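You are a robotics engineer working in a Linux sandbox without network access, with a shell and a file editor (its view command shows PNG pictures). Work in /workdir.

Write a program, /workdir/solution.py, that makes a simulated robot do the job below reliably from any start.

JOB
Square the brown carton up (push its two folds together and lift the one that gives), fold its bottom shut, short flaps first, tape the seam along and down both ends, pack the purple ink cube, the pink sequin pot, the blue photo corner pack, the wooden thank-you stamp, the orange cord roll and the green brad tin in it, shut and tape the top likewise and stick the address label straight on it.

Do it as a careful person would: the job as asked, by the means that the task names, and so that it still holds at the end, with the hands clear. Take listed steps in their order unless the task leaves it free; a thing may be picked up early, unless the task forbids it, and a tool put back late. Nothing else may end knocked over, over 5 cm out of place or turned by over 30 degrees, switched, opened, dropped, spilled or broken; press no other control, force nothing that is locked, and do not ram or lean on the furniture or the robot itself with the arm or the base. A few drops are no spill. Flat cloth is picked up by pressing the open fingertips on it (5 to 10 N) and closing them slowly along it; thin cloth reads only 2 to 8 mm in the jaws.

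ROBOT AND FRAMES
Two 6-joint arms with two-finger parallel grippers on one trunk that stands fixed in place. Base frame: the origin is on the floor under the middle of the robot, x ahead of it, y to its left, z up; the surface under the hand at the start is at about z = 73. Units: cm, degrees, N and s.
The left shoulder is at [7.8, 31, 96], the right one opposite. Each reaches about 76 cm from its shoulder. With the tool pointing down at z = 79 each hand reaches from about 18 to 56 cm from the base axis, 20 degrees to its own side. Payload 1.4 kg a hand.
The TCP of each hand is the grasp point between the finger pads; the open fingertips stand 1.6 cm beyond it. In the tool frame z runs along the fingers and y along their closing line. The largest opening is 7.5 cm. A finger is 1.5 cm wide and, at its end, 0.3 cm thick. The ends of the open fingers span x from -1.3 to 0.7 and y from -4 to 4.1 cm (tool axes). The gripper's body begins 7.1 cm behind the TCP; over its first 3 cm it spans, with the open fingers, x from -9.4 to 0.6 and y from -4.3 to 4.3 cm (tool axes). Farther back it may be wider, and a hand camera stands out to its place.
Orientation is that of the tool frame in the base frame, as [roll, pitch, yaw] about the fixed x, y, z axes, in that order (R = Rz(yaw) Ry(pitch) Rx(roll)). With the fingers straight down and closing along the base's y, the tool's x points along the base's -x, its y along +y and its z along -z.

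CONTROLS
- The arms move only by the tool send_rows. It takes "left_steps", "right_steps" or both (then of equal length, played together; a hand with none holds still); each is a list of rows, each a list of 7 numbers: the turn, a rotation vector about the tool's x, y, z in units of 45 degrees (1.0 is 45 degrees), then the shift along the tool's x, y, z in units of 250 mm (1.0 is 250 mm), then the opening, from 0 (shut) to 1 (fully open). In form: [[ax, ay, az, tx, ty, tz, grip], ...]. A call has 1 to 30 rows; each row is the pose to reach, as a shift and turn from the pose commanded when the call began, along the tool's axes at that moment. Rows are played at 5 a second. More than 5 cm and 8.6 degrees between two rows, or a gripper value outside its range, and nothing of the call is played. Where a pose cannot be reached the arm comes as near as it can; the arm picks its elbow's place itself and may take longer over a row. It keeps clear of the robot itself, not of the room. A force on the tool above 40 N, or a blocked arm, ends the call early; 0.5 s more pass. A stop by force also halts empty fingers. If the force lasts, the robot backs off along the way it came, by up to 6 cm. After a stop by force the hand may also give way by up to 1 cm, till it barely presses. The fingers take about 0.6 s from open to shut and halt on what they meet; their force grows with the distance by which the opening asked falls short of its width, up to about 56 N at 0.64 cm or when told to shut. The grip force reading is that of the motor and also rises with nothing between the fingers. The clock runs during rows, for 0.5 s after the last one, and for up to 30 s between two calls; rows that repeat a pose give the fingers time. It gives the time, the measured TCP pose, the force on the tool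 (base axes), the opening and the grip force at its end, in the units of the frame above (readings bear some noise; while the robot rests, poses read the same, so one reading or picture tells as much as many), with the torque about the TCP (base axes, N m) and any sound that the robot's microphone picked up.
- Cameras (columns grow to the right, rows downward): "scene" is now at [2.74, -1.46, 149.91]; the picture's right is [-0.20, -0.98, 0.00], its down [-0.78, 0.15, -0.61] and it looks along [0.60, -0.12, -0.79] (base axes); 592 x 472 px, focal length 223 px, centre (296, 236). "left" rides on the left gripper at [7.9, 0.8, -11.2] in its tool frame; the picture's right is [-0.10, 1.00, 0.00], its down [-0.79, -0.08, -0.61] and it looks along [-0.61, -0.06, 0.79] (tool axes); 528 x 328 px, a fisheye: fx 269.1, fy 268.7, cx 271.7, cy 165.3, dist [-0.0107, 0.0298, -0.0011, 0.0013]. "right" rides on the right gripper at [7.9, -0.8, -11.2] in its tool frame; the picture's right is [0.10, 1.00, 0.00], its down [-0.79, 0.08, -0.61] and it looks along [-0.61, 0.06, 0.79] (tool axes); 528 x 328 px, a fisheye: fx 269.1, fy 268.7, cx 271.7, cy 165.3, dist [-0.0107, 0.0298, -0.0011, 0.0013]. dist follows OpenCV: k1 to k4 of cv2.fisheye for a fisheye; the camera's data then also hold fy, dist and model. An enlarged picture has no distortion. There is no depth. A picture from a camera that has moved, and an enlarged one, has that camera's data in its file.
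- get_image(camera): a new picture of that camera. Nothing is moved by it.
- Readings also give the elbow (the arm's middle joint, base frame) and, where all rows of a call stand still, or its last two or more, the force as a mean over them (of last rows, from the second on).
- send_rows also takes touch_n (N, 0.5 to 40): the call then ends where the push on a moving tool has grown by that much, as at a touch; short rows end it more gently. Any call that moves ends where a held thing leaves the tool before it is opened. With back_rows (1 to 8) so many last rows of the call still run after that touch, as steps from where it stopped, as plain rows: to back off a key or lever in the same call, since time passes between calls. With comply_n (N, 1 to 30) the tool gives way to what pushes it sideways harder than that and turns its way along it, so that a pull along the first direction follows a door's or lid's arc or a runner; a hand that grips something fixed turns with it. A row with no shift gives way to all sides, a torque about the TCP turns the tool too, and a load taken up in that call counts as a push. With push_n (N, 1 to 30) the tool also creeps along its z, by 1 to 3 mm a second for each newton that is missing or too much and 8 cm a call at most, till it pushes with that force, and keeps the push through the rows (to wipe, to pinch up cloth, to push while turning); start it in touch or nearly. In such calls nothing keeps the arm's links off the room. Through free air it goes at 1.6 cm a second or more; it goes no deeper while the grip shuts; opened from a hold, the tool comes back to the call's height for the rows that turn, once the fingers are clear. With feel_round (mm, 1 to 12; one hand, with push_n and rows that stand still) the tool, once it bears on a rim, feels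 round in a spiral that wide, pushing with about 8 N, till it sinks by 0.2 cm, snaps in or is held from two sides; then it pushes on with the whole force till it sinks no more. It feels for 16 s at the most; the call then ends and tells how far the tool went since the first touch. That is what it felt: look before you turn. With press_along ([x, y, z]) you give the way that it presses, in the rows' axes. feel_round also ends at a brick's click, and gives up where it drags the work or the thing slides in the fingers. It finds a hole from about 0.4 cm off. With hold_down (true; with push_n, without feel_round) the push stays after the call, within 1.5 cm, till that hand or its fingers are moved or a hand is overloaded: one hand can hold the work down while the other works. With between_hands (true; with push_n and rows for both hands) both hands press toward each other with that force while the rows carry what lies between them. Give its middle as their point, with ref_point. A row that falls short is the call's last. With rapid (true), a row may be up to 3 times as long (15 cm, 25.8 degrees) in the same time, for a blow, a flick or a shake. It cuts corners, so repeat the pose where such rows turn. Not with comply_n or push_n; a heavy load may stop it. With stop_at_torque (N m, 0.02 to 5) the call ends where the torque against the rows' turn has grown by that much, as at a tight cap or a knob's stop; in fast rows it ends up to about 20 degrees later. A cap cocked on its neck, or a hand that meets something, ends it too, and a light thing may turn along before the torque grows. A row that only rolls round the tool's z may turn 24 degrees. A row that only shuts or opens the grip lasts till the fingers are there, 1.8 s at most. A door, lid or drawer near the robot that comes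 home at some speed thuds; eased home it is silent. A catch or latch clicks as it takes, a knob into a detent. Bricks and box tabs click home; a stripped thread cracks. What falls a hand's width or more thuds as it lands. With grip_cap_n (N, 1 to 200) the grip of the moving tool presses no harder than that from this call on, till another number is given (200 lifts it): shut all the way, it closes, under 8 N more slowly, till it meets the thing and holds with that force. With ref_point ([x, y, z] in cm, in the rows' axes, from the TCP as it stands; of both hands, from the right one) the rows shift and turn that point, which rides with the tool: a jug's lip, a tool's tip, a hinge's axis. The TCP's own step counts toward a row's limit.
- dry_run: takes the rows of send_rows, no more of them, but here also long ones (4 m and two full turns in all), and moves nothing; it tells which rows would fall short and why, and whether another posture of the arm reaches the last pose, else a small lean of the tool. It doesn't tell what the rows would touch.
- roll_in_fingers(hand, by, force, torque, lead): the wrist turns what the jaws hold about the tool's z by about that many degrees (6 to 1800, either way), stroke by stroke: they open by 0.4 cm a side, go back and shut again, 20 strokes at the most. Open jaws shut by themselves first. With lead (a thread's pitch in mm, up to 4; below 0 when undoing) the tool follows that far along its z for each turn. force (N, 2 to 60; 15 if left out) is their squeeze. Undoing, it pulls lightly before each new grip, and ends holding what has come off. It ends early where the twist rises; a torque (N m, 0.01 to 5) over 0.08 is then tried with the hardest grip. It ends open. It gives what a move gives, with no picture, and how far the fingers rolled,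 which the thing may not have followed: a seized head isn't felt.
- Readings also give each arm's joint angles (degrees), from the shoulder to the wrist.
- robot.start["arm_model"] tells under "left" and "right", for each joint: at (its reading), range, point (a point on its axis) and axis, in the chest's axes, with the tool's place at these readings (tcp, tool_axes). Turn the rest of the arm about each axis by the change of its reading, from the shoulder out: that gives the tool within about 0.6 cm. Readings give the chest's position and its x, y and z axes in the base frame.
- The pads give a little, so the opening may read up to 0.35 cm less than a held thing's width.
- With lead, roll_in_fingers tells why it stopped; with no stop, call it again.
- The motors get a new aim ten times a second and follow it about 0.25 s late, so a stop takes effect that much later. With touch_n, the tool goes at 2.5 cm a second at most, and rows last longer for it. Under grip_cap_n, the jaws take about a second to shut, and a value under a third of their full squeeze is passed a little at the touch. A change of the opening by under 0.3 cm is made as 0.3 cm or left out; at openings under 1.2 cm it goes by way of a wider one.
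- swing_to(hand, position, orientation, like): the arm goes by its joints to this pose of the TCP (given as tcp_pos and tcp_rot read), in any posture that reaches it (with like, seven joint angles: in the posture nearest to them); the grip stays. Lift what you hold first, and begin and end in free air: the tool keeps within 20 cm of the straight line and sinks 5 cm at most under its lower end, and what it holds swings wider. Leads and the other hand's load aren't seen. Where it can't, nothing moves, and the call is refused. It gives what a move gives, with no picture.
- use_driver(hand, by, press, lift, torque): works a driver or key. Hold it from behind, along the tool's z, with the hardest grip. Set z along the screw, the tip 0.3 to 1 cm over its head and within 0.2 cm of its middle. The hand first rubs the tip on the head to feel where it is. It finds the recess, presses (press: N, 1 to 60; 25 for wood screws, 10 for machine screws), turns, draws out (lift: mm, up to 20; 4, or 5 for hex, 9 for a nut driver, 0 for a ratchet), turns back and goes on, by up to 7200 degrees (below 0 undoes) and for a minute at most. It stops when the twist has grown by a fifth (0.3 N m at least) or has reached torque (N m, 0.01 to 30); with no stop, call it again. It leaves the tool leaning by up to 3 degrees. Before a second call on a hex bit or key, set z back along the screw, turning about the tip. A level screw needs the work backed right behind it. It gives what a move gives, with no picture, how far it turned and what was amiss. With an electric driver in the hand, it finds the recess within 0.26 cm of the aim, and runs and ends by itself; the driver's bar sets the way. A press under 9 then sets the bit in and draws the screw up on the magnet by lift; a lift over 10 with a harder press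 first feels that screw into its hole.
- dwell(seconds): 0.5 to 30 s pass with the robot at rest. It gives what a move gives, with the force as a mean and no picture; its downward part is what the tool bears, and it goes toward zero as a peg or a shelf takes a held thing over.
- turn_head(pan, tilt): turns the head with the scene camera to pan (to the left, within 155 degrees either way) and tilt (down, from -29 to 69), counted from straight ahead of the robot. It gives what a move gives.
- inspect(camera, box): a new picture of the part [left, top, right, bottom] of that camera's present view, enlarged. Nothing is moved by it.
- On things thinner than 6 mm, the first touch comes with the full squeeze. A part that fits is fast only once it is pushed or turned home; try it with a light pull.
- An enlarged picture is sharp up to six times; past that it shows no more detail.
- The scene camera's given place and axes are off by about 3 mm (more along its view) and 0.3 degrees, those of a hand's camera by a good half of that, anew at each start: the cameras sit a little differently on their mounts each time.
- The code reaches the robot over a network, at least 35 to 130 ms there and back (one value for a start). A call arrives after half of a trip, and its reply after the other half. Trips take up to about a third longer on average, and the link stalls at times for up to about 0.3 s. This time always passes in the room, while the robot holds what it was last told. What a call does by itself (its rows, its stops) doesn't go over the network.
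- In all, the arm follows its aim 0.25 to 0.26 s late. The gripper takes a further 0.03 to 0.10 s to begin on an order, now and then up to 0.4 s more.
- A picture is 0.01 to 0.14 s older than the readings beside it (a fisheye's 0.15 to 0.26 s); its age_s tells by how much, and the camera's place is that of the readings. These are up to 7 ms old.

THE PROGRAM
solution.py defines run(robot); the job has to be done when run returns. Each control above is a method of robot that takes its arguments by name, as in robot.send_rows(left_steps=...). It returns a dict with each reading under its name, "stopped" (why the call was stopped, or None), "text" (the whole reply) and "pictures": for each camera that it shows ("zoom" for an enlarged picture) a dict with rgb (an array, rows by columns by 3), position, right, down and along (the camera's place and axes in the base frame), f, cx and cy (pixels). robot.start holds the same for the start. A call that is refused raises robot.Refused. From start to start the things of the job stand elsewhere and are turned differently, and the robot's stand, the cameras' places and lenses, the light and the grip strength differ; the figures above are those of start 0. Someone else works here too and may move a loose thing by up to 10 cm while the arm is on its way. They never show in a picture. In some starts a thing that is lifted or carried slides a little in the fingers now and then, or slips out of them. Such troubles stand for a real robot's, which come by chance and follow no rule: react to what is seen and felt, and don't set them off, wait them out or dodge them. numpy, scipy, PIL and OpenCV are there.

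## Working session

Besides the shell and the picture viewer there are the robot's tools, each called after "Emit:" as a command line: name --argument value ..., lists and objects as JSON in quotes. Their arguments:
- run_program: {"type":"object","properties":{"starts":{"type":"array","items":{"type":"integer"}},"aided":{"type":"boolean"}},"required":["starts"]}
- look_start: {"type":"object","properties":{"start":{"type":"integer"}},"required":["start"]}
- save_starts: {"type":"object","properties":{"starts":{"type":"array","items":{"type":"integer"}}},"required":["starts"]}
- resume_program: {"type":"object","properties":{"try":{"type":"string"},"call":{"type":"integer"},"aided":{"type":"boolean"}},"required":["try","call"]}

Start 0 reads:
time_s: 0.0
left_tcp_pos: [27.52, 44.31, 94.49]
left_tcp_rot: [179.7, -0.2, -179.7]
left_contact_force: [0.9, -0.5, 1.3]
left_torque: [0.0, 0.03, 0.01]
left_opening: 7.52
left_grip_force: 0.2
left_joint angles: [-28.7, 5.8, 0.0, 106.4, 67.7, 90.4, -28.4]
left_elbow: [10.12, 32.29, 122.32]
right_tcp_pos: [36.16, -15.82, 94.69]
right_tcp_rot: [179.6, 0.1, -179.7]
right_contact_force: [-0.3, -0.4, -0.9]
right_torque: [0.0, 0.01, -0.02]
right_opening: 7.52
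right_grip_force: 0.0
right_joint angles: [22.2, 22.5, 0.0, 85.1, 72.2, 89.7, 21.9]
right_elbow: [17.19, -25.4, 120.38]
chest position: [-0.01, 0.0, 96.03]
chest axes: [[1.0, 0.0, 0.0], [0.0, 1.0, 0.0], [0.0, 0.0, 1.0]]
head pan, tilt: [-11.3, 52.3]
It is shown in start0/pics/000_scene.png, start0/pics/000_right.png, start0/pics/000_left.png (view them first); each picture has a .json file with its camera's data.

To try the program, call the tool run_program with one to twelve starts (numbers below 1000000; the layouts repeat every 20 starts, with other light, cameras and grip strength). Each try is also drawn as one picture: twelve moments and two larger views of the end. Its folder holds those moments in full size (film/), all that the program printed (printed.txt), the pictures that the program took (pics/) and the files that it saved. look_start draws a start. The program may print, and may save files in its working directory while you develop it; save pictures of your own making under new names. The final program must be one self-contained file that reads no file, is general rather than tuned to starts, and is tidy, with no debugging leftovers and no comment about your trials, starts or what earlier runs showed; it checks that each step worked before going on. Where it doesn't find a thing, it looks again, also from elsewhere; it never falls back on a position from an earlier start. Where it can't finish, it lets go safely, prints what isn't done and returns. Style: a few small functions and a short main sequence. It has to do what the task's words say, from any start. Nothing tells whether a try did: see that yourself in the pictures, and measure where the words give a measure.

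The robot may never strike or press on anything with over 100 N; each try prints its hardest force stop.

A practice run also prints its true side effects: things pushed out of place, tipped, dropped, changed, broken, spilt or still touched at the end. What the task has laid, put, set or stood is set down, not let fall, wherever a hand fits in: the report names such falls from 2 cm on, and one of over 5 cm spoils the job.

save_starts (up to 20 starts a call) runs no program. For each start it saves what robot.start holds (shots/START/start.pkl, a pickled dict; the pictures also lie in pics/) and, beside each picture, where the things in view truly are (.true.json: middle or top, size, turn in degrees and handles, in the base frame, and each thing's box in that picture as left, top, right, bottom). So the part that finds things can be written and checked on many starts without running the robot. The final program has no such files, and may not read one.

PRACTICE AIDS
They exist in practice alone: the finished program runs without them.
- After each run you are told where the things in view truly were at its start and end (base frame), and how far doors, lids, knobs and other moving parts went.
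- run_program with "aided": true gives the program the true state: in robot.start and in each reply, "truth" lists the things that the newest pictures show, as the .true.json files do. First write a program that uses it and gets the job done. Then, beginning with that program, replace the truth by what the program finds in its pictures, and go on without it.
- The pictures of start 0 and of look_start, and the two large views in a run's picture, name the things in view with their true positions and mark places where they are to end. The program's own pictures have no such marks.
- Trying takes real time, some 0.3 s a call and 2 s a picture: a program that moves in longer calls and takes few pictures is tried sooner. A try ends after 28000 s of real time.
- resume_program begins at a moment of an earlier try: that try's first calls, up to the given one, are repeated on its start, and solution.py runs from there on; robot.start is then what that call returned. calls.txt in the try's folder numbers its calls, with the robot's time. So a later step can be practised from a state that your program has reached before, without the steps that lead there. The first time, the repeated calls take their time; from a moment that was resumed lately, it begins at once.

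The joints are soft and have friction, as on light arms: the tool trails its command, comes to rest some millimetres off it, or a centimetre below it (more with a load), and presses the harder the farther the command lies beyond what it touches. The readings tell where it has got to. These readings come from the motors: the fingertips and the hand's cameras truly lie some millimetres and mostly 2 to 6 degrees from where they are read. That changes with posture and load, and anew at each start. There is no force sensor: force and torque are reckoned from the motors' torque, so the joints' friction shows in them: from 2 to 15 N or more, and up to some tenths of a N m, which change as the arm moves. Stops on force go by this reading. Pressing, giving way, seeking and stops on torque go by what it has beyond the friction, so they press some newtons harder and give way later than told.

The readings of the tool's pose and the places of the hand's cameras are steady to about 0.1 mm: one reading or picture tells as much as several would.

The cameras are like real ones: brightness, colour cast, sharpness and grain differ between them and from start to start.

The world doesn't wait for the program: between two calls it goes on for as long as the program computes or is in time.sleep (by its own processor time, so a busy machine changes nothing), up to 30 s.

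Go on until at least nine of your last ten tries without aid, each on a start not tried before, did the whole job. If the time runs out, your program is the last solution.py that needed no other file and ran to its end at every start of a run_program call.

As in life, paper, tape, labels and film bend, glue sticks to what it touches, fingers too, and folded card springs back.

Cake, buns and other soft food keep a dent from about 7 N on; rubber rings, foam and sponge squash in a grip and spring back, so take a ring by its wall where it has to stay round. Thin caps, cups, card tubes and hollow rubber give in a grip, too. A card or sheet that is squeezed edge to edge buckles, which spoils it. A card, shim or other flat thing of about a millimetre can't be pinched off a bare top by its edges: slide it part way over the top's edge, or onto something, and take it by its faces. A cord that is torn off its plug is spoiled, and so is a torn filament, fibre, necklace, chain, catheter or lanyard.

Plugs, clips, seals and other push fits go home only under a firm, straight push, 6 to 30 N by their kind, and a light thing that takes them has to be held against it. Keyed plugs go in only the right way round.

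```bash
cd /workdir; ls -laR . | head -50; cat start0/pics/*.json; nproc; free -g; python3 -c "import cv2, scipy, numpy; print(cv2.__version__, scipy.__version__, numpy.__version__)"
```

```text
.:
total 16
drwxr-xr-x  4 agent agent 4096 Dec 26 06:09 .
drwxr-xr-x 22 root  root  4096 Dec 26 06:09 ..
drwxr-xr-x  2 agent agent 4096 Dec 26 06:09 pics
drwxr-xr-x  3 agent agent 4096 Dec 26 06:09 start0

./pics:
total 8
drwxr-xr-x 2 agent agent 4096 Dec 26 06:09 .
drwxr-xr-x 4 agent agent 4096 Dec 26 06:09 ..

./start0:
total 12
drwxr-xr-x 3 agent agent 4096 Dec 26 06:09 .
drwxr-xr-x 4 agent agent 4096 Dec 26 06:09 ..
drwxr-xr-x 2 agent agent 4096 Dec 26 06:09 pics

./start0/pics:
total 892
drwxr-xr-x 2 agent agent   4096 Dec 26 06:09 .
drwxr-xr-x 3 agent agent   4096 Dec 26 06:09 ..
-rw-r--r-- 1 agent agent    273 Jan  1  1970 000_left.json
-rw-r--r-- 1 agent agent 249847 Jan  1  1970 000_left.png
-rw-r--r-- 1 agent agent    273 Jan  1  1970 000_right.json
-rw-r--r-- 1 agent agent 236542 Jan  1  1970 000_right.png
-rw-r--r-- 1 agent agent    196 Jan  1  1970 000_scene.json
-rw-r--r-- 1 agent agent 404351 Jan  1  1970 000_scene.png
{"position": [19.69, 44.96, 105.85], "right": [0.0914, 0.9958, 0.0058], "down": [0.7897, -0.076, 0.6088], "along": [0.6067, -0.0511, -0.7933], "f": 269.1, "cx": 271.7, "cy": 165.3, "fy": 268.7, "dist": [-0.0107, 0.0298, -0.0011, 0.0013], "model": "fisheye", "age_s": 0.179}{"position": [28.26, -16.76, 105.88], "right": [-0.1031, 0.9946, 0.007], "down": [0.7859, 0.0772, 0.6136], "along": [0.6097, 0.0687, -0.7896], "f": 269.1, "cx": 271.7, "cy": 165.3, "fy": 268.7, "dist": [-0.0107, 0.0298, -0.0011, 0.0013], "model": "fisheye", "age_s": 0.233}{"position": [2.74, -1.46, 149.91], "right": [-0.1954, -0.9807, 0.0], "down": [-0.7755, 0.1546, -0.6121], "along":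 [0.6003, -0.1196, -0.7908], "f": 223.4, "cx": 296.0, "cy": 236.0, "age_s": 0.048}2
               total        used        free      shared  buff/cache   available
Mem:               3           0           3           0           0           3
Swap:              0           0           0
4.12.0 1.16.1 2.3.5
```

View /workdir/start0/pics/000_scene.png

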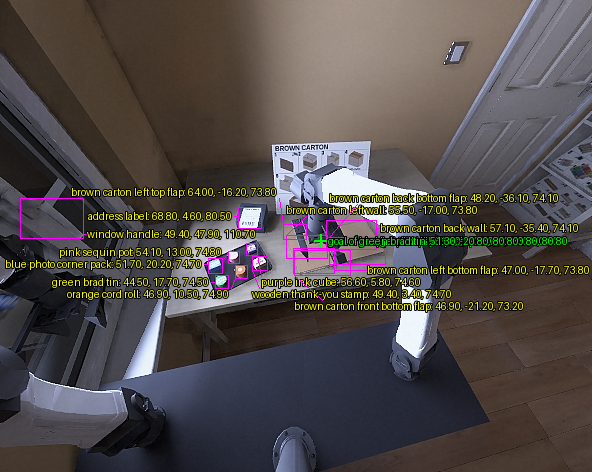

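View /workdir/start0/pics/000_right.png

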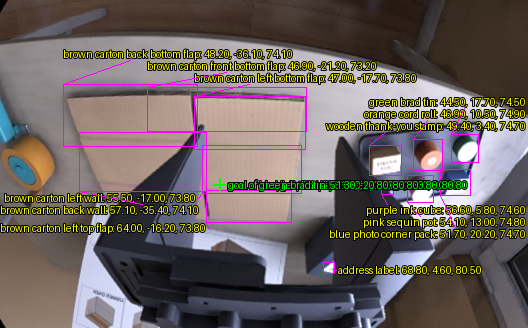

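View /workdir/start0/pics/000_left.png

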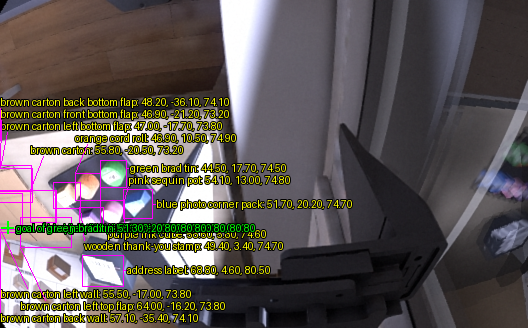

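Emit:
save_starts --starts '[0,1,2,3,4,5,6,7,8,9,10,11,12,13,14,15,16,17,18,19]'

```text
shots/0: start.pkl, pics/000_scene.true.json, pics/000_right.true.json, pics/000_left.true.json
shots/1: start.pkl, pics/000_scene.true.json, pics/000_right.true.json, pics/000_left.true.json
shots/2: start.pkl, pics/000_scene.true.json, pics/000_right.true.json, pics/000_left.true.json
shots/3: start.pkl, pics/000_scene.true.json, pics/000_right.true.json, pics/000_left.true.json
shots/4: start.pkl, pics/000_scene.true.json, pics/000_right.true.json, pics/000_left.true.json
shots/5: start.pkl, pics/000_scene.true.json, pics/000_right.true.json, pics/000_left.true.json
shots/6: start.pkl, pics/000_scene.true.json, pics/000_right.true.json, pics/000_left.true.json
shots/7: start.pkl, pics/000_scene.true.json, pics/000_right.true.json, pics/000_left.true.json
shots/8: start.pkl, pics/000_scene.true.json, pics/000_right.true.json, pics/000_left.true.json
shots/9: start.pkl, pics/000_scene.true.json, pics/000_right.true.json, pics/000_left.true.json
shots/10: start.pkl, pics/000_scene.true.json, pics/000_right.true.json, pics/000_left.true.json
shots/11: start.pkl, pics/000_scene.true.json, pics/000_right.true.json, pics/000_left.true.json
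shots/12: start.pkl, pics/000_scene.true.json, pics/000_right.true.json, pics/000_left.true.json
shots/13: start.pkl, pics/000_scene.true.json, pics/000_right.true.json, pics/000_left.true.json
shots/14: start.pkl, pics/000_scene.true.json, pics/000_right.true.json, pics/000_left.true.json
shots/15: start.pkl, pics/000_scene.true.json, pics/000_right.true.json, pics/000_left.true.json
shots/16: start.pkl, pics/000_scene.true.json, pics/000_right.true.json, pics/000_left.true.json
shots/17: start.pkl, pics/000_scene.true.json, pics/000_right.true.json, pics/000_left.true.json
shots/18: start.pkl, pics/000_scene.true.json, pics/000_right.true.json, pics/000_left.true.json
shots/19: start.pkl, pics/000_scene.true.json, pics/000_right.true.json, pics/000_left.true.json
```

Emit:
look_start --start 1

```text
time_s: 0.0
left_tcp_pos: [32.27, 22.77, 98.63]
left_tcp_rot: [-179.8, 0.2, 179.8]
left_contact_force: [0.0, -1.3, -0.4]
left_torque: [0.01, 0.0, 0.0]
left_opening: 7.5
left_grip_force: 0.1
left_joint angles: [13.2, 9.2, 0.0, 93.1, 77.4, 89.9, 13.0]
left_elbow: [12.1, 28.6, 122.12]
right_tcp_pos: [31.76, -10.31, 94.71]
right_tcp_rot: [179.5, 0.1, -179.8]
right_contact_force: [-0.5, -0.2, 0.4]
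right_torque: [0.01, 0.03, 0.0]
right_opening: 7.5
right_grip_force: 0.1
right_joint angles: [33.0, 19.3, 0.0, 89.3, 71.0, 89.7, 32.8]
right_elbow: [15.02, -24.08, 120.89]
chest position: [-0.0, 0.01, 96.01]
chest axes: [[1.0, 0.0, 0.0], [0.0, 1.0, 0.0], [0.0, 0.0, 1.0]]
head pan, tilt: [5.4, 58.1]
pictures: runs/002_start1/pics/000_scene.png, runs/002_start1/pics/000_right.png, runs/002_start1/pics/000_left.png
```

```bash
cd /workdir; python3 -c "
import json
for n in ['scene','right','left']:
    d=json.load(open(f'shots/0/pics/000_{n}.true.json'))
    print(n)
    for e in (d if isinstance(d,list) else [d]): print(json.dumps(e))
import pickle
s=pickle.load(open('shots/0/start.pkl','rb'))
for k,v in s.items():
    if k!='pictures': print(k, v)
print({k:{kk:(vv if kk!='rgb' else vv.shape) for kk,vv in v.items()} for k,v in s['pictures'].items()})
"; ls shots/0/pics
```

```text
scene
{"time_s": 0.0, "things": [{"name": "brown carton", "centre": [55.8, -20.5, 73.2], "size": [22.0, 10.1, 0.4], "yaw": -85.0, "tilt": 0, "foot_top_z": [73.0, 73.3]}, {"name": "purple ink cube", "centre": [56.6, 5.8, 74.6], "size": [3.4, 3.4, 2.4], "yaw": 105.0, "tilt": 0, "foot_top_z": [73.4, 75.8], "box": [246, 243, 257, 255]}, {"name": "brown carton inside", "top": [51.3, -20.8, 80.8], "size": [20.8, 13.8], "yaw": -85.0}, {"name": "pink sequin pot", "centre": [54.1, 13.0, 74.8], "size": [4.0, 4.0, 2.8], "yaw": 110.0, "tilt": 0, "foot_top_z": [73.4, 76.2], "box": [228, 251, 239, 263]}, {"name": "blue photo corner pack", "centre": [51.7, 20.2, 74.7], "size": [4.4, 3.4, 2.6], "yaw": 106.0, "tilt": 0, "foot_top_z": [73.4, 76.0], "box": [208, 258, 222, 273]}, {"name": "wooden thank-you stamp", "centre": [49.4, 3.4, 74.7], "size": [4.6, 3.4, 2.6], "yaw": 111.0, "tilt": 0, "foot_top_z": [73.4, 76.0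], "box": [252, 256, 267, 270]}, {"name": "orange cord roll", "centre": [46.9, 10.5, 74.9], "size": [4.0, 3.9, 3.0], "yaw": 107.0, "tilt": 0, "foot_top_z": [73.4, 76.4], "box": [235, 265, 247, 278]}, {"name": "green brad tin", "centre": [44.5, 17.7, 74.5], "size": [4.2, 4.2, 2.2], "yaw": 112.0, "tilt": 0, "foot_top_z": [73.4, 75.6], "box": [215, 275, 228, 288]}, {"name": "address label", "centre": [68.8, 4.6, 80.5], "size": [7.6, 11.4, 0.0], "yaw": -105.0, "tilt": 0, "foot_top_z": [80.4, 80.6], "box": [238, 207, 261, 228]}, {"name": "brown carton left bottom flap", "centre": [47.0, -17.7, 73.8], "handles": [[44.3, -20.3, 73.9]], "moves": "turns", "axis": [0.08, -1.0, 0.03], "pivot": [50.8, -17.4, 73.8], "now": 0.0, "shut_open": [90.0, 0.0], "box": [293, 248, 334, 273]}, {"name": "brown carton front bottom flap", "centre": [46.9, -21.2, 73.2], "handles": [[43.7, -17.9, 73.2]], "moves": "turns", "axis": [-0.08, 1.0, 0.0], "pivot": [50.7, -20.9, 73.2], "now": 0.0, "shut_open": [90.0, 0.0], "box": [294, 250, 350, 275]}, {"name": "window handle", "centre": [49.4, 47.9, 110.7], "handles": [[49.4, 47.1, 106.8]], "moves": "turns", "axis": [0.0, -1.0, 0.0], "pivot": [49.4, 51.3, 114.8], "now": 0.0, "shut_open": [0.0, 90.0], "box": [20, 198, 83, 238]}, {"name": "brown carton left wall", "centre": [55.5, -17.0, 73.8], "moves": "turns", "axis": [-1.0, -0.08, 0.0], "pivot": [56.1, -24.4, 73.9], "now": 2.0, "shut_open": [90.0, 0.0], "box": [286, 235, 327, 258]}, {"name": "brown carton back bottom flap", "centre": [48.2, -36.1, 74.1], "handles": [[45.5, -39.9, 74.1]], "moves": "turns", "axis": [0.08, -1.0, 0.0], "pivot": [52.0, -35.8, 74.1], "now": 0.0, "shut_open": [90.0, 0.0], "box": [329, 237, 385, 264]}, {"name": "brown carton left top flap", "centre": [64.0, -16.2, 73.8], "handles":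 [[66.9, -16.0, 73.8]], "moves": "turns", "axis": [-0.08, 1.0, -0.03], "pivot": [60.2, -16.6, 73.8], "now": 0.0, "shut_open": [90.0, 0.0], "box": [283, 224, 306, 239]}, {"name": "brown carton back wall", "centre": [57.1, -35.4, 74.1], "moves": "turns", "axis": [-1.0, -0.08, 0.0], "pivot": [58.0, -46.4, 73.9], "now": 178.0, "shut_open": [90.0, 0.0], "box": [326, 220, 376, 249]}]}
right
{"time_s": 0.0, "things": [{"name": "brown carton", "centre": [55.8, -20.5, 73.2], "size": [22.0, 10.1, 0.4], "yaw": -85.0, "tilt": 0, "foot_top_z": [73.0, 73.3]}, {"name": "purple ink cube", "centre": [56.6, 5.8, 74.6], "size": [3.4, 3.4, 2.4], "yaw": 105.0, "tilt": 0, "foot_top_z": [73.4, 75.8], "box": [381, 182, 393, 194]}, {"name": "brown carton inside", "top": [51.3, -20.8, 80.8], "size": [20.8, 13.8], "yaw": -85.0}, {"name": "pink sequin pot", "centre": [54.1, 13.0, 74.8], "size": [4.0, 4.0, 2.8], "yaw": 110.0, "tilt": 0, "foot_top_z": [73.4, 76.2], "box": [407, 175, 433, 202]}, {"name": "blue photo corner pack", "centre": [51.7, 20.2, 74.7], "size": [4.4, 3.4, 2.6], "yaw": 106.0, "tilt": 0, "foot_top_z": [73.4, 76.0], "box": [440, 169, 470, 195]}, {"name": "wooden thank-you stamp", "centre": [49.4, 3.4, 74.7], "size": [4.6, 3.4, 2.6], "yaw": 111.0, "tilt": 0, "foot_top_z": [73.4, 76.0], "box": [369, 145, 401, 175]}, {"name": "orange cord roll", "centre": [46.9, 10.5, 74.9], "size": [4.0, 3.9, 3.0], "yaw": 107.0, "tilt": 0, "foot_top_z": [73.4, 76.4], "box": [413, 139, 442, 170]}, {"name": "green brad tin", "centre": [44.5, 17.7, 74.5], "size": [4.2, 4.2, 2.2], "yaw": 112.0, "tilt": 0, "foot_top_z": [73.4, 75.6], "box": [451, 134, 478, 162]}, {"name": "address label", "centre": [68.8, 4.6, 80.5], "size": [7.6, 11.4, 0.0], "yaw": -105.0, "tilt": 0, "foot_top_z": [80.4, 80.6], "box": [323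, 262, 334, 273]}, {"name": "brown carton left bottom flap", "centre": [47.0, -17.7, 73.8], "handles": [[44.3, -20.3, 73.9]], "moves": "turns", "axis": [0.08, -1.0, 0.03], "pivot": [50.8, -17.4, 73.8], "now": 0.0, "shut_open": [90.0, 0.0], "box": [194, 96, 305, 149]}, {"name": "brown carton front bottom flap", "centre": [46.9, -21.2, 73.2], "handles": [[43.7, -17.9, 73.2]], "moves": "turns", "axis": [-0.08, 1.0, 0.0], "pivot": [50.7, -20.9, 73.2], "now": 0.0, "shut_open": [90.0, 0.0], "box": [147, 87, 306, 131]}, {"name": "window handle", "centre": [49.4, 47.9, 110.7], "handles": [[49.4, 47.1, 106.8]], "moves": "turns", "axis": [0.0, -1.0, 0.0], "pivot": [49.4, 51.3, 114.8], "now": 0.0, "shut_open": [0.0, 90.0]}, {"name": "brown carton left wall", "centre": [55.5, -17.0, 73.8], "moves": "turns", "axis": [-1.0, -0.08, 0.0], "pivot": [56.1, -24.4, 73.9], "now": 2.0, "shut_open": [90.0, 0.0], "box": [202, 145, 301, 193]}, {"name": "brown carton back bottom flap", "centre": [48.2, -36.1, 74.1], "handles": [[45.5, -39.9, 74.1]], "moves": "turns", "axis": [0.08, -1.0, 0.0], "pivot": [52.0, -35.8, 74.1], "now": 0.0, "shut_open": [90.0, 0.0], "box": [63, 84, 197, 146]}, {"name": "brown carton left top flap", "centre": [64.0, -16.2, 73.8], "handles": [[66.9, -16.0, 73.8]], "moves": "turns", "axis": [-0.08, 1.0, -0.03], "pivot": [60.2, -16.6, 73.8], "now": 0.0, "shut_open": [90.0, 0.0], "box": [206, 190, 291, 222]}, {"name": "brown carton back wall", "centre": [57.1, -35.4, 74.1], "moves": "turns", "axis": [-1.0, -0.08, 0.0], "pivot": [58.0, -46.4, 73.9], "now": 178.0, "shut_open": [90.0, 0.0], "box": [79, 132, 206, 191]}]}
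left
{"time_s": 0.0, "things": [{"name": "brown carton", "centre": [55.8, -20.5, 73.2], "size": [22.0, 10.1, 0.4], "yaw": -85.0, "tilt": 0, "foot_top_z": [73.0, 73.3], "box": [30, 190, 56, 222]}, {"name": "purple ink cube", "centre": [56.6, 5.8, 74.6], "size": [3.4, 3.4, 2.4], "yaw": 105.0, "tilt": 0, "foot_top_z": [73.4, 75.8], "box": [79, 207, 103, 230]}, {"name": "brown carton inside", "top": [51.3, -20.8, 80.8], "size": [20.8, 13.8], "yaw": -85.0}, {"name": "pink sequin pot", "centre": [54.1, 13.0, 74.8], "size": [4.0, 4.0, 2.8], "yaw": 110.0, "tilt": 0, "foot_top_z": [73.4, 76.2], "box": [100, 200, 124, 225]}, {"name": "blue photo corner pack", "centre": [51.7, 20.2, 74.7], "size": [4.4, 3.4, 2.6], "yaw": 106.0, "tilt": 0, "foot_top_z": [73.4, 76.0], "box": [123, 189, 152, 218]}, {"name": "wooden thank-you stamp", "centre": [49.4, 3.4, 74.7], "size": [4.6, 3.4, 2.6], "yaw": 111.0, "tilt": 0, "foot_top_z": [73.4, 76.0], "box": [53, 182, 80, 208]}, {"name": "orange cord roll", "centre": [46.9, 10.5, 74.9], "size": [4.0, 3.9, 3.0], "yaw": 107.0, "tilt": 0, "foot_top_z": [73.4, 76.4], "box": [75, 173, 100, 200]}, {"name": "green brad tin", "centre": [44.5, 17.7, 74.5], "size": [4.2, 4.2, 2.2], "yaw": 112.0, "tilt": 0, "foot_top_z": [73.4, 75.6], "box": [100, 160, 126, 187]}, {"name": "address label", "centre": [68.8, 4.6, 80.5], "size": [7.6, 11.4, 0.0], "yaw": -105.0, "tilt": 0, "foot_top_z": [80.4, 80.6], "box": [82, 255, 123, 286]}, {"name": "brown carton left bottom flap", "centre": [47.0, -17.7, 73.8], "handles": [[44.3, -20.3, 73.9]], "moves": "turns", "axis": [0.08, -1.0, 0.03], "pivot": [50.8, -17.4, 73.8], "now": 0.0, "shut_open": [90.0, 0.0], "box": [-18, 168, 32, 202]}, {"name": "brown carton front bottom flap", "centre": [46.9, -21.2, 73.2], "handles": [[43.7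, -17.9, 73.2]], "moves": "turns", "axis": [-0.08, 1.0, 0.0], "pivot": [50.7, -20.9, 73.2], "now": 0.0, "shut_open": [90.0, 0.0], "box": [-28, 165, 31, 191]}, {"name": "window handle", "centre": [49.4, 47.9, 110.7], "handles": [[49.4, 47.1, 106.8]], "moves": "turns", "axis": [0.0, -1.0, 0.0], "pivot": [49.4, 51.3, 114.8], "now": 0.0, "shut_open": [0.0, 90.0]}, {"name": "brown carton left wall", "centre": [55.5, -17.0, 73.8], "moves": "turns", "axis": [-1.0, -0.08, 0.0], "pivot": [56.1, -24.4, 73.9], "now": 2.0, "shut_open": [90.0, 0.0], "box": [-1, 190, 55, 229]}, {"name": "brown carton back bottom flap", "centre": [48.2, -36.1, 74.1], "handles": [[45.5, -39.9, 74.1]], "moves": "turns", "axis": [0.08, -1.0, 0.0], "pivot": [52.0, -35.8, 74.1], "now": 0.0, "shut_open": [90.0, 0.0], "box": [-45, 173, -1, 206]}, {"name": "brown carton left top flap", "centre": [64.0, -16.2, 73.8], "handles": [[66.9, -16.0, 73.8]], "moves": "turns", "axis": [-0.08, 1.0, -0.03], "pivot": [60.2, -16.6, 73.8], "now": 0.0, "shut_open": [90.0, 0.0], "box": [20, 217, 71, 247]}, {"name": "brown carton back wall", "centre": [57.1, -35.4, 74.1], "moves": "turns", "axis": [-1.0, -0.08, 0.0], "pivot": [58.0, -46.4, 73.9], "now": 178.0, "shut_open": [90.0, 0.0], "box": [-36, 193, 22, 232]}]}
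stopped None
text time_s: 0.0
left_tcp_pos: [27.52, 44.31, 94.49]
left_tcp_rot: [179.7, -0.2, -179.7]
left_contact_force: [0.9, -0.5, 1.3]
left_torque: [0.0, 0.03, 0.01]
left_opening: 7.52
left_grip_force: 0.2
left_joint angles: [-28.7, 5.8, 0.0, 106.4, 67.7, 90.4, -28.4]
left_elbow: [10.12, 32.29, 122.32]
right_tcp_pos: [36.16, -15.82, 94.69]
right_tcp_rot: [179.6, 0.1, -179.7]
right_contact_force: [-0.3, -0.4, -0.9]
right_torque: [0.0, 0.01, -0.02]
right_opening: 7.52
right_grip_force: 0.0
right_joint angles: [22.2, 22.5, 0.0, 85.1, 72.2, 89.7, 21.9]
right_elbow: [17.19, -25.4, 120.38]
chest position: [-0.01, 0.0, 96.03]
chest axes: [[1.0, 0.0, 0.0], [0.0, 1.0, 0.0], [0.0, 0.0, 1.0]]
head pan, tilt: [-11.3, 52.3]
time_s 0.0
left_tcp_pos [27.52, 44.31, 94.49]
left_tcp_rot [179.7, -0.2, -179.7]
left_contact_force [0.9, -0.5, 1.3]
left_torque [0.0, 0.03, 0.01]
left_opening 7.52
left_grip_force 0.2
left_joint angles [-28.7, 5.8, 0.0, 106.4, 67.7, 90.4, -28.4]
left_elbow [10.12, 32.29, 122.32]
right_tcp_pos [36.16, -15.82, 94.69]
right_tcp_rot [179.6, 0.1, -179.7]
right_contact_force [-0.3, -0.4, -0.9]
right_torque [0.0, 0.01, -0.02]
right_opening 7.52
right_grip_force 0.0
right_joint angles [22.2, 22.5, 0.0, 85.1, 72.2, 89.7, 21.9]
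right_elbow [17.19, -25.4, 120.38]
chest position [-0.01, 0.0, 96.03]
chest axes [[1.0, 0.0, 0.0], [0.0, 1.0, 0.0], [0.0, 0.0, 1.0]]
head pan, tilt [-11.3, 52.3]
arm_model {'left': {'at': [-28.74, 5.85, 0.0, 106.43, 67.74, 90.39, -28.41], 'range': [[-148.0, 173.0], [-88.0, 118.0], [0.0, 0.0], [2.0, 175.0], [-88.0, 88.0], [2.0, 178.0], [-118.0, 118.0]], 'point': [[6.0, 30.0, -4.09], [7.75, 30.96, 0.0], [7.75, 30.96, 0.0], [10.11, 32.25, 26.26], [31.99, 44.25, 22.53], [35.45, 46.15, 15.13], [31.97, 44.27, 11.6]], 'axis': [[0.0, 0.0, -1.0], [-0.4809, 0.8768, 0.0], [0.0, 0.0, 0.0], [-0.4809, 0.8768, 0.0], [-0.4809, 0.8768, 0.0], [0.8768, 0.4809, -0.0002], [0.0035, -0.0059, 1.0]], 'slides': [False, False, False, False, False, False, False], 'tcp': [27.52, 44.32, -1.49], 'tool_axes': [[-1.0, -0.0058, 0.0034], [-0.0057, 1.0, 0.006], [-0.0035, 0.0059, -1.0]]}, 'right': {'at': [22.19, 22.47, 0.0, 85.07, 72.25, 89.66, 21.89], 'range': [[-148.0, 173.0], [-88.0, 118.0], [0.0, 0.0], [2.0, 175.0], [-88.0, 88.0], [2.0, 178.0], [-118.0, 118.0]], 'point': [[6.0, -30.0, -4.09], [7.85, -29.24, 0.0], [7.85, -29.24, 0.0], [17.19, -25.43, 24.4], [40.5, -15.93, 22.73], [44.18, -14.43, 15.35], [40.53, -15.89, 11.8]], 'axis': [[0.0, 0.0, 1.0], [-0.3776, 0.926, 0.0], [0.0, 0.0, 0.0], [-0.3776, 0.926, 0.0], [-0.3776, 0.926, 0.0], [-0.926, -0.3776, -0.0037], [0.0012, 0.007, -1.0]], 'slides': [False, False, False, False, False, False, False], 'tcp': [36.15, -15.83, -1.3], 'tool_axes': [[-1.0, -0.0052, -0.0012], [-0.0052, 1.0, 0.007], [0.0012, 0.007, -1.0]]}}
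{'scene': {'position': array([  2.74,  -1.46, 149.91]), 'right': array([-0.1954, -0.9807,  0.    ]), 'down': array([-0.7755,  0.1546, -0.6121]), 'along': array([ 0.6003, -0.1196, -0.7908]), 'f': 223.4, 'cx': 296.0, 'cy': 236.0, 'age_s': 0.048, 'rgb': (472, 592, 3)}, 'right': {'position': array([ 28.26, -16.76, 105.88]), 'right': array([-0.1031,  0.9946,  0.007 ]), 'down': array([0.7859, 0.0772, 0.6136]), 'along': array([ 0.6097,  0.0687, -0.7896]), 'f': 269.1, 'cx': 271.7, 'cy': 165.3, 'fy': 268.7, 'dist': array([-0.0107,  0.0298, -0.0011,  0.0013]), 'model': 'fisheye', 'age_s': 0.233, 'rgb': (328, 528, 3)}, 'left': {'position': array([ 19.69,  44.96, 105.85]), 'right': array([0.0914, 0.9958, 0.0058]), 'down': array([ 0.7897, -0.076 ,  0.6088]), 'along': array([ 0.6067, -0.0511, -0.7933]), 'f': 269.1, 'cx': 271.7, 'cy': 165.3, 'fy': 268.7, 'dist': array([-0.0107,  0.0298, -0.0011,  0.0013]), 'model': 'fisheye', 'age_s': 0.179, 'rgb': (328, 528, 3)}}
000_left.json
000_left.png
000_left.true.json
000_right.json
000_right.png
000_right.true.json
000_scene.json
000_scene.png
000_scene.true.json
```

View /workdir/runs/002_start1/pics/000_scene.png

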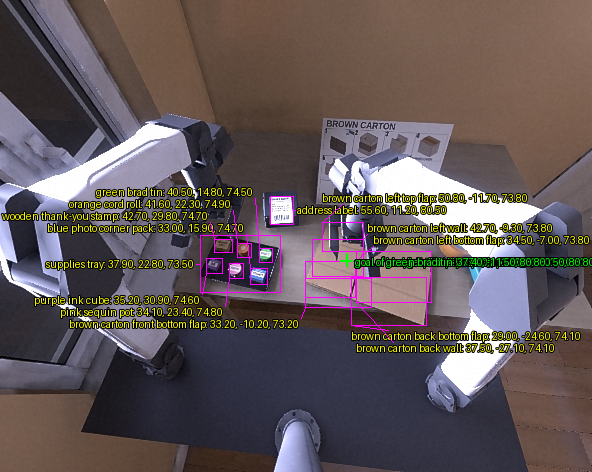

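```bash
cd /workdir; python3 -c "
import json,pickle
import numpy as np
from PIL import Image
names=set()
for i in range(20):
    T={}
    for n in ['scene','right','left']:
        d=json.load(open(f'shots/{i}/pics/000_{n}.true.json'))
        for e in d['things']: T[e['name']]=e
    names|=set(T)
    s=pickle.load(open(f'shots/{i}/start.pkl','rb'))
    print(i, s['left_tcp_pos'], s['right_tcp_pos'], s['head pan, tilt'], s['chest position'], s['pictures']['scene']['position'], s['pictures']['scene']['f'])
    for k,e in T.items():
        if 'moves' in e or k.split()[0] in ('purple','pink','blue','wooden','orange','green'): continue
        print('    ',k, e.get('centre',e.get('top')), e.get('size'), e.get('yaw'), e.get('tilt'), e.get('foot_top_z'))
print(names)
ims=[pickle.load(open(f'shots/{i}/start.pkl','rb'))['pictures']['scene']['rgb'] for i in range(20)]
for j in range(2):
    rows=[np.hstack([ims[j*10+r*4+c][90:380,100:540] if r*4+c<10 else np.zeros((290,440,3),np.uint8) for c in range(4)]) for r in range(3)]
    Image.fromarray(np.vstack(rows)).save(f'pics/all{j}.png')
"
```

```text
0 [27.52, 44.31, 94.49] [36.16, -15.82, 94.69] [-11.3, 52.3] [-0.01, 0.0, 96.03] [  2.74  -1.46 149.91] 223.4
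     brown carton [55.8, -20.5, 73.2] [22.0, 10.1, 0.4] -85.0 0 [73.0, 73.3]
     brown carton inside [51.3, -20.8, 80.8] [20.8, 13.8] -85.0 None None
     address label [68.8, 4.6, 80.5] [7.6, 11.4, 0.0] -105.0 0 [80.4, 80.6]
1 [32.27, 22.77, 98.63] [31.76, -10.31, 94.71] [5.4, 58.1] [-0.0, 0.01, 96.01] [  2.25   0.64 149.17] 249.9
     brown carton [41.7, -12.7, 73.2] [22.0, 10.1, 0.4] -106.0 0 [73.0, 73.3]
     brown carton inside [37.4, -11.5, 80.8] [20.8, 13.8] -106.0 None None
     address label [55.6, 11.2, 80.5] [7.6, 11.4, 0.0] -80.0 0 [80.4, 80.6]
     supplies tray [37.9, 22.8, 73.5] [23.0, 16.0, 1.0] -98.0 0 [73.0, 74.0]
2 [35.43, 17.77, 94.67] [25.19, -10.56, 101.94] [-1.9, 54.0] [0.01, -0.01, 96.0] [  2.71  -0.24 149.69] 254.6
     brown carton inside [49.8, -14.4, 80.8] [20.8, 13.8] -98.0 None None
     address label [69.0, 6.4, 80.5] [7.6, 11.4, 0.0] -96.0 0 [80.4, 80.6]
     supplies tray [49.3, 15.6, 73.5] [23.0, 16.0, 1.0] 72.0 0 [73.0, 74.0]
     label feeder [71.6, 6.1, 76.7] [12.0, 11.8, 7.5] -96.0 0 [73.0, 80.5]
3 [27.24, 3.37, 94.66] [28.56, -17.3, 99.57] [-16.1, 61.3] [-0.0, -0.0, 96.01] [  1.65  -1.8  148.8 ] 266.7
     brown carton [40.4, -26.4, 73.2] [22.0, 10.1, 0.4] -75.0 0 [73.0, 73.3]
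     brown carton inside [36.1, -27.6, 80.8] [20.8, 13.8] -75.0 None None
     address label [56.6, 9.0, 80.5] [7.6, 11.4, 0.0] -103.0 0 [80.4, 80.6]
     supplies tray [39.7, 8.7, 73.5] [23.0, 16.0, 1.0] 93.0 0 [73.0, 74.0]
4 [30.71, 13.44, 96.88] [30.18, -14.32, 97.11] [-6.5, 59.7] [-0.0, -0.0, 96.01] [  2.05  -0.75 148.99] 248.2
     brown carton inside [44.4, -13.0, 80.8] [20.8, 13.8] -90.0 None None
     address label [61.4, 14.3, 80.5] [7.6, 11.4, 0.0] -110.0 0 [80.4, 80.6]
     supplies tray [42.3, 13.5, 73.5] [23.0, 16.0, 1.0] -93.0 0 [73.0, 74.0]
5 [20.81, 50.3, 94.54] [29.23, -16.07, 99.02] [2.5, 57.6] [0.01, -0.01, 96.0] [  2.34   0.3  149.24] 246.8
     brown carton [50.6, -16.7, 73.2] [22.0, 10.1, 0.4] -88.0 0 [73.0, 73.3]
     brown carton inside [46.2, -16.8, 80.8] [20.8, 13.8] -88.0 None None
     address label [55.5, 11.8, 80.5] [7.6, 11.4, 0.0] -79.0 0 [80.4, 80.6]
6 [30.77, 12.97, 98.39] [36.54, -15.04, 94.72] [5.6, 62.2] [-0.0, 0.01, 96.01] [  1.78   0.62 148.71] 222.1
     brown carton [35.4, -14.5, 73.2] [22.0, 10.1, 0.4] -78.0 0 [73.0, 73.3]
     brown carton inside [31.0, -15.4, 80.8] [20.8, 13.8] -78.0 None None
     address label [49.2, 12.6, 80.5] [7.6, 11.4, 0.0] -90.0 0 [80.4, 80.6]
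     supplies tray [32.9, 16.7, 73.5] [23.0, 16.0, 1.0] -90.0 0 [73.0, 74.0]
7 [38.44, 17.66, 94.68] [30.0, -14.61, 98.68] [4.5, 57.8] [0.01, -0.01, 96.02] [  2.28   0.54 149.21] 221.7
     brown carton [49.3, -18.8, 73.2] [22.0, 10.1, 0.4] -110.0 0 [73.0, 73.3]
     brown carton inside [45.1, -17.3, 80.8] [20.8, 13.8] -110.0 None None
     address label [57.9, 13.2, 80.5] [7.6, 11.4, 0.0] -80.0 0 [80.4, 80.6]
     supplies tray [38.0, 16.6, 73.5] [23.0, 16.0, 1.0] 91.0 0 [73.0, 74.0]
     label feeder [60.5, 13.7, 76.7] [12.0, 11.8, 7.5] -80.0 0 [73.0, 80.5]
8 [29.92, 14.85, 100.72] [32.08, -9.77, 94.68] [7.2, 55.3] [0.0, -0.01, 95.99] [  2.52   0.9  149.52] 275.5
     brown carton inside [46.0, -11.5, 80.8] [20.8, 13.8] -90.0 None None
     address label [61.4, 14.0, 80.5] [7.6, 11.4, 0.0] -90.0 0 [80.4, 80.6]
     supplies tray [44.0, 16.5, 73.5] [23.0, 16.0, 1.0] -90.0 0 [73.0, 74.0]
9 [29.7, 15.49, 99.87] [37.33, -18.93, 94.67] [-2.8, 57.5] [-0.01, -0.01, 96.0] [  2.34  -0.34 149.25] 302.5
     brown carton inside [51.0, -12.4, 80.8] [20.8, 13.8] -112.0 None None
     address label [59.2, 7.5, 80.5] [7.6, 11.4, 0.0] -95.0 0 [80.4, 80.6]
     supplies tray [42.2, 13.4, 73.5] [23.0, 16.0, 1.0] -105.0 0 [73.0, 74.0]
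10 [36.01, 16.54, 94.67] [25.04, -10.86, 101.61] [-2.9, 56.1] [-0.0, -0.02, 96.02] [  2.48  -0.36 149.42] 296.5
     brown carton [50.5, -16.5, 73.2] [22.0, 10.1, 0.4] -90.0 0 [73.0, 73.3]
     brown carton inside [46.0, -16.5, 80.8] [20.8, 13.8] -90.0 None None
     address label [61.4, 9.0, 80.5] [7.6, 11.4, 0.0] -90.0 0 [80.4, 80.6]
     supplies tray [44.0, 11.5, 73.5] [23.0, 16.0, 1.0] -90.0 0 [73.0, 74.0]
     label feeder [64.0, 9.0, 76.7] [12.0, 11.8, 7.5] -90.0 0 [73.0, 80.5]
11 [26.92, 5.3, 95.41] [30.09, -14.51, 98.31] [-2.1, 59.3] [-0.0, -0.01, 96.0] [  2.14  -0.25 149.03] 252.4
     brown carton [38.7, -24.3, 73.2] [22.0, 10.1, 0.4] -88.0 0 [73.0, 73.3]
     brown carton inside [34.2, -24.5, 80.8] [20.8, 13.8] -88.0 None None
     address label [54.5, 6.6, 80.5] [7.6, 11.4, 0.0] -91.0 0 [80.4, 80.6]
     supplies tray [35.0, 15.8, 73.5] [23.0, 16.0, 1.0] -85.0 0 [73.0, 74.0]
12 [36.48, 23.8, 94.69] [32.21, -9.37, 94.71] [5.5, 57.9] [0.02, 0.01, 96.0] [  2.27   0.66 149.21] 242.9
     brown carton [46.2, -16.2, 73.2] [22.0, 10.1, 0.4] -95.0 0 [73.0, 73.3]
     brown carton inside [41.8, -15.8, 80.8] [20.8, 13.8] -95.0 None None
     address label [54.1, 12.8, 80.5] [7.6, 11.4, 0.0] -93.0 0 [80.4, 80.6]
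     supplies tray [39.8, 27.8, 73.5] [23.0, 16.0, 1.0] 94.0 0 [73.0, 74.0]
     label feeder [56.7, 12.7, 76.7] [12.0, 11.8, 7.5] -93.0 0 [73.0, 80.5]
13 [24.22, 48.28, 98.26] [31.12, -12.12, 96.94] [8.8, 56.5] [-0.02, 0.0, 95.97] [  2.37   1.08 149.38] 262.4
     brown carton [50.5, -11.5, 73.2] [22.0, 10.1, 0.4] -90.0 0 [73.0, 73.3]
     brown carton inside [46.0, -11.5, 80.8] [20.8, 13.8] -90.0 None None
     address label [61.4, 14.0, 80.5] [7.6, 11.4, 0.0] -90.0 0 [80.4, 80.6]
14 [31.96, 9.74, 94.71] [32.57, -22.29, 94.68] [-11.7, 61.6] [0.01, 0.01, 96.01] [  1.74  -1.31 148.77] 302.6
     brown carton [39.7, -20.1, 73.2] [22.0, 10.1, 0.4] -81.0 0 [73.0, 73.3]
     brown carton inside [35.3, -20.8, 80.8] [20.8, 13.8] -81.0 None None
     address label [53.7, 5.9, 80.5] [7.6, 11.4, 0.0] -84.0 0 [80.4, 80.6]
     supplies tray [35.9, 10.3, 73.5] [23.0, 16.0, 1.0] -105.0 0 [73.0, 74.0]
15 [35.89, 16.68, 94.67] [35.82, -16.61, 94.7] [4.4, 55.2] [-0.02, 0.0, 96.0] [  2.57   0.56 149.55] 231.7
     brown carton [45.3, -15.8, 73.2] [22.0, 10.1, 0.4] -60.0 0 [73.0, 73.3]
     brown carton inside [41.4, -18.0, 80.8] [20.8, 13.8] -60.0 None None
     address label [64.4, 13.7, 80.5] [7.6, 11.4, 0.0] -96.0 0 [80.4, 80.6]
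     supplies tray [45.7, 21.3, 73.5] [23.0, 16.0, 1.0] 94.0 0 [73.0, 74.0]
16 [32.98, 21.92, 94.67] [25.97, -8.44, 99.41] [4.7, 63.3] [-0.01, 0.01, 96.01] [  1.66   0.51 148.58] 266.7
     brown carton [32.8, -9.7, 73.2] [22.0, 10.1, 0.4] -84.0 0 [73.0, 73.3]
     brown carton inside [28.4, -10.2, 80.8] [20.8, 13.8] -84.0 None None
     address label [49.1, 19.0, 80.5] [7.6, 11.4, 0.0] -85.0 0 [80.4, 80.6]
     supplies tray [26.2, 18.8, 73.5] [23.0, 16.0, 1.0] 89.0 0 [73.0, 74.0]
     label feeder [51.7, 19.2, 76.7] [12.0, 11.8, 7.5] -85.0 0 [73.0, 80.5]
17 [27.22, 3.98, 94.67] [32.55, -22.4, 96.9] [-10.1, 64.1] [0.0, 0.0, 96.0] [  1.48  -1.09 148.5 ] 270.8
     brown carton [35.0, -24.9, 73.2] [22.0, 10.1, 0.4] -107.0 0 [73.0, 73.3]
     brown carton inside [30.8, -23.6, 80.8] [20.8, 13.8] -107.0 None None
     address label [46.5, 9.2, 80.5] [7.6, 11.4, 0.0] -98.0 0 [80.4, 80.6]
     supplies tray [28.9, 10.4, 73.5] [23.0, 16.0, 1.0] 68.0 0 [73.0, 74.0]
     label feeder [49.1, 8.9, 76.7] [12.0, 11.8, 7.5] -98.0 0 [73.0, 80.5]
18 [34.3, 19.96, 94.68] [26.23, -7.43, 100.8] [13.2, 59.1] [-0.01, 0.0, 96.0] [  1.98   1.55 149.06] 234.5
     brown carton [35.5, -11.5, 73.2] [22.0, 10.1, 0.4] -90.0 0 [73.0, 73.3]
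     brown carton inside [31.0, -11.5, 80.8] [20.8, 13.8] -90.0 None None
     address label [46.4, 14.0, 80.5] [7.6, 11.4, 0.0] -90.0 0 [80.4, 80.6]
     supplies tray [26.9, 23.8, 73.5] [23.0, 16.0, 1.0] 87.0 0 [73.0, 74.0]
     label feeder [49.0, 14.0, 76.7] [12.0, 11.8, 7.5] -90.0 0 [73.0, 80.5]
19 [26.21, 46.41, 98.22] [35.22, -17.91, 94.7] [-12.3, 52.5] [-0.0, 0.02, 96.0] [  2.69  -1.59 149.89] 238.0
     brown carton [53.8, -13.7, 73.2] [22.0, 10.1, 0.4] -104.0 0 [73.0, 73.3]
     brown carton inside [49.5, -12.6, 80.8] [20.8, 13.8] -104.0 None None
     address label [69.3, 8.6, 80.5] [7.6, 11.4, 0.0] -103.0 0 [80.4, 80.6]
{'brown carton back wall', 'brown carton', 'window handle', 'supplies tray', 'brown carton front top flap', 'brown carton left bottom flap', 'brown carton right bottom flap', 'brown carton inside', 'wooden thank-you stamp', 'address label', 'label feeder', 'brown carton back bottom flap', 'pink sequin pot', 'blue photo corner pack', 'green brad tin', 'brown carton back top flap', 'brown carton front bottom flap', 'brown carton left wall', 'orange cord roll', 'brown carton left top flap', 'purple ink cube'}
```

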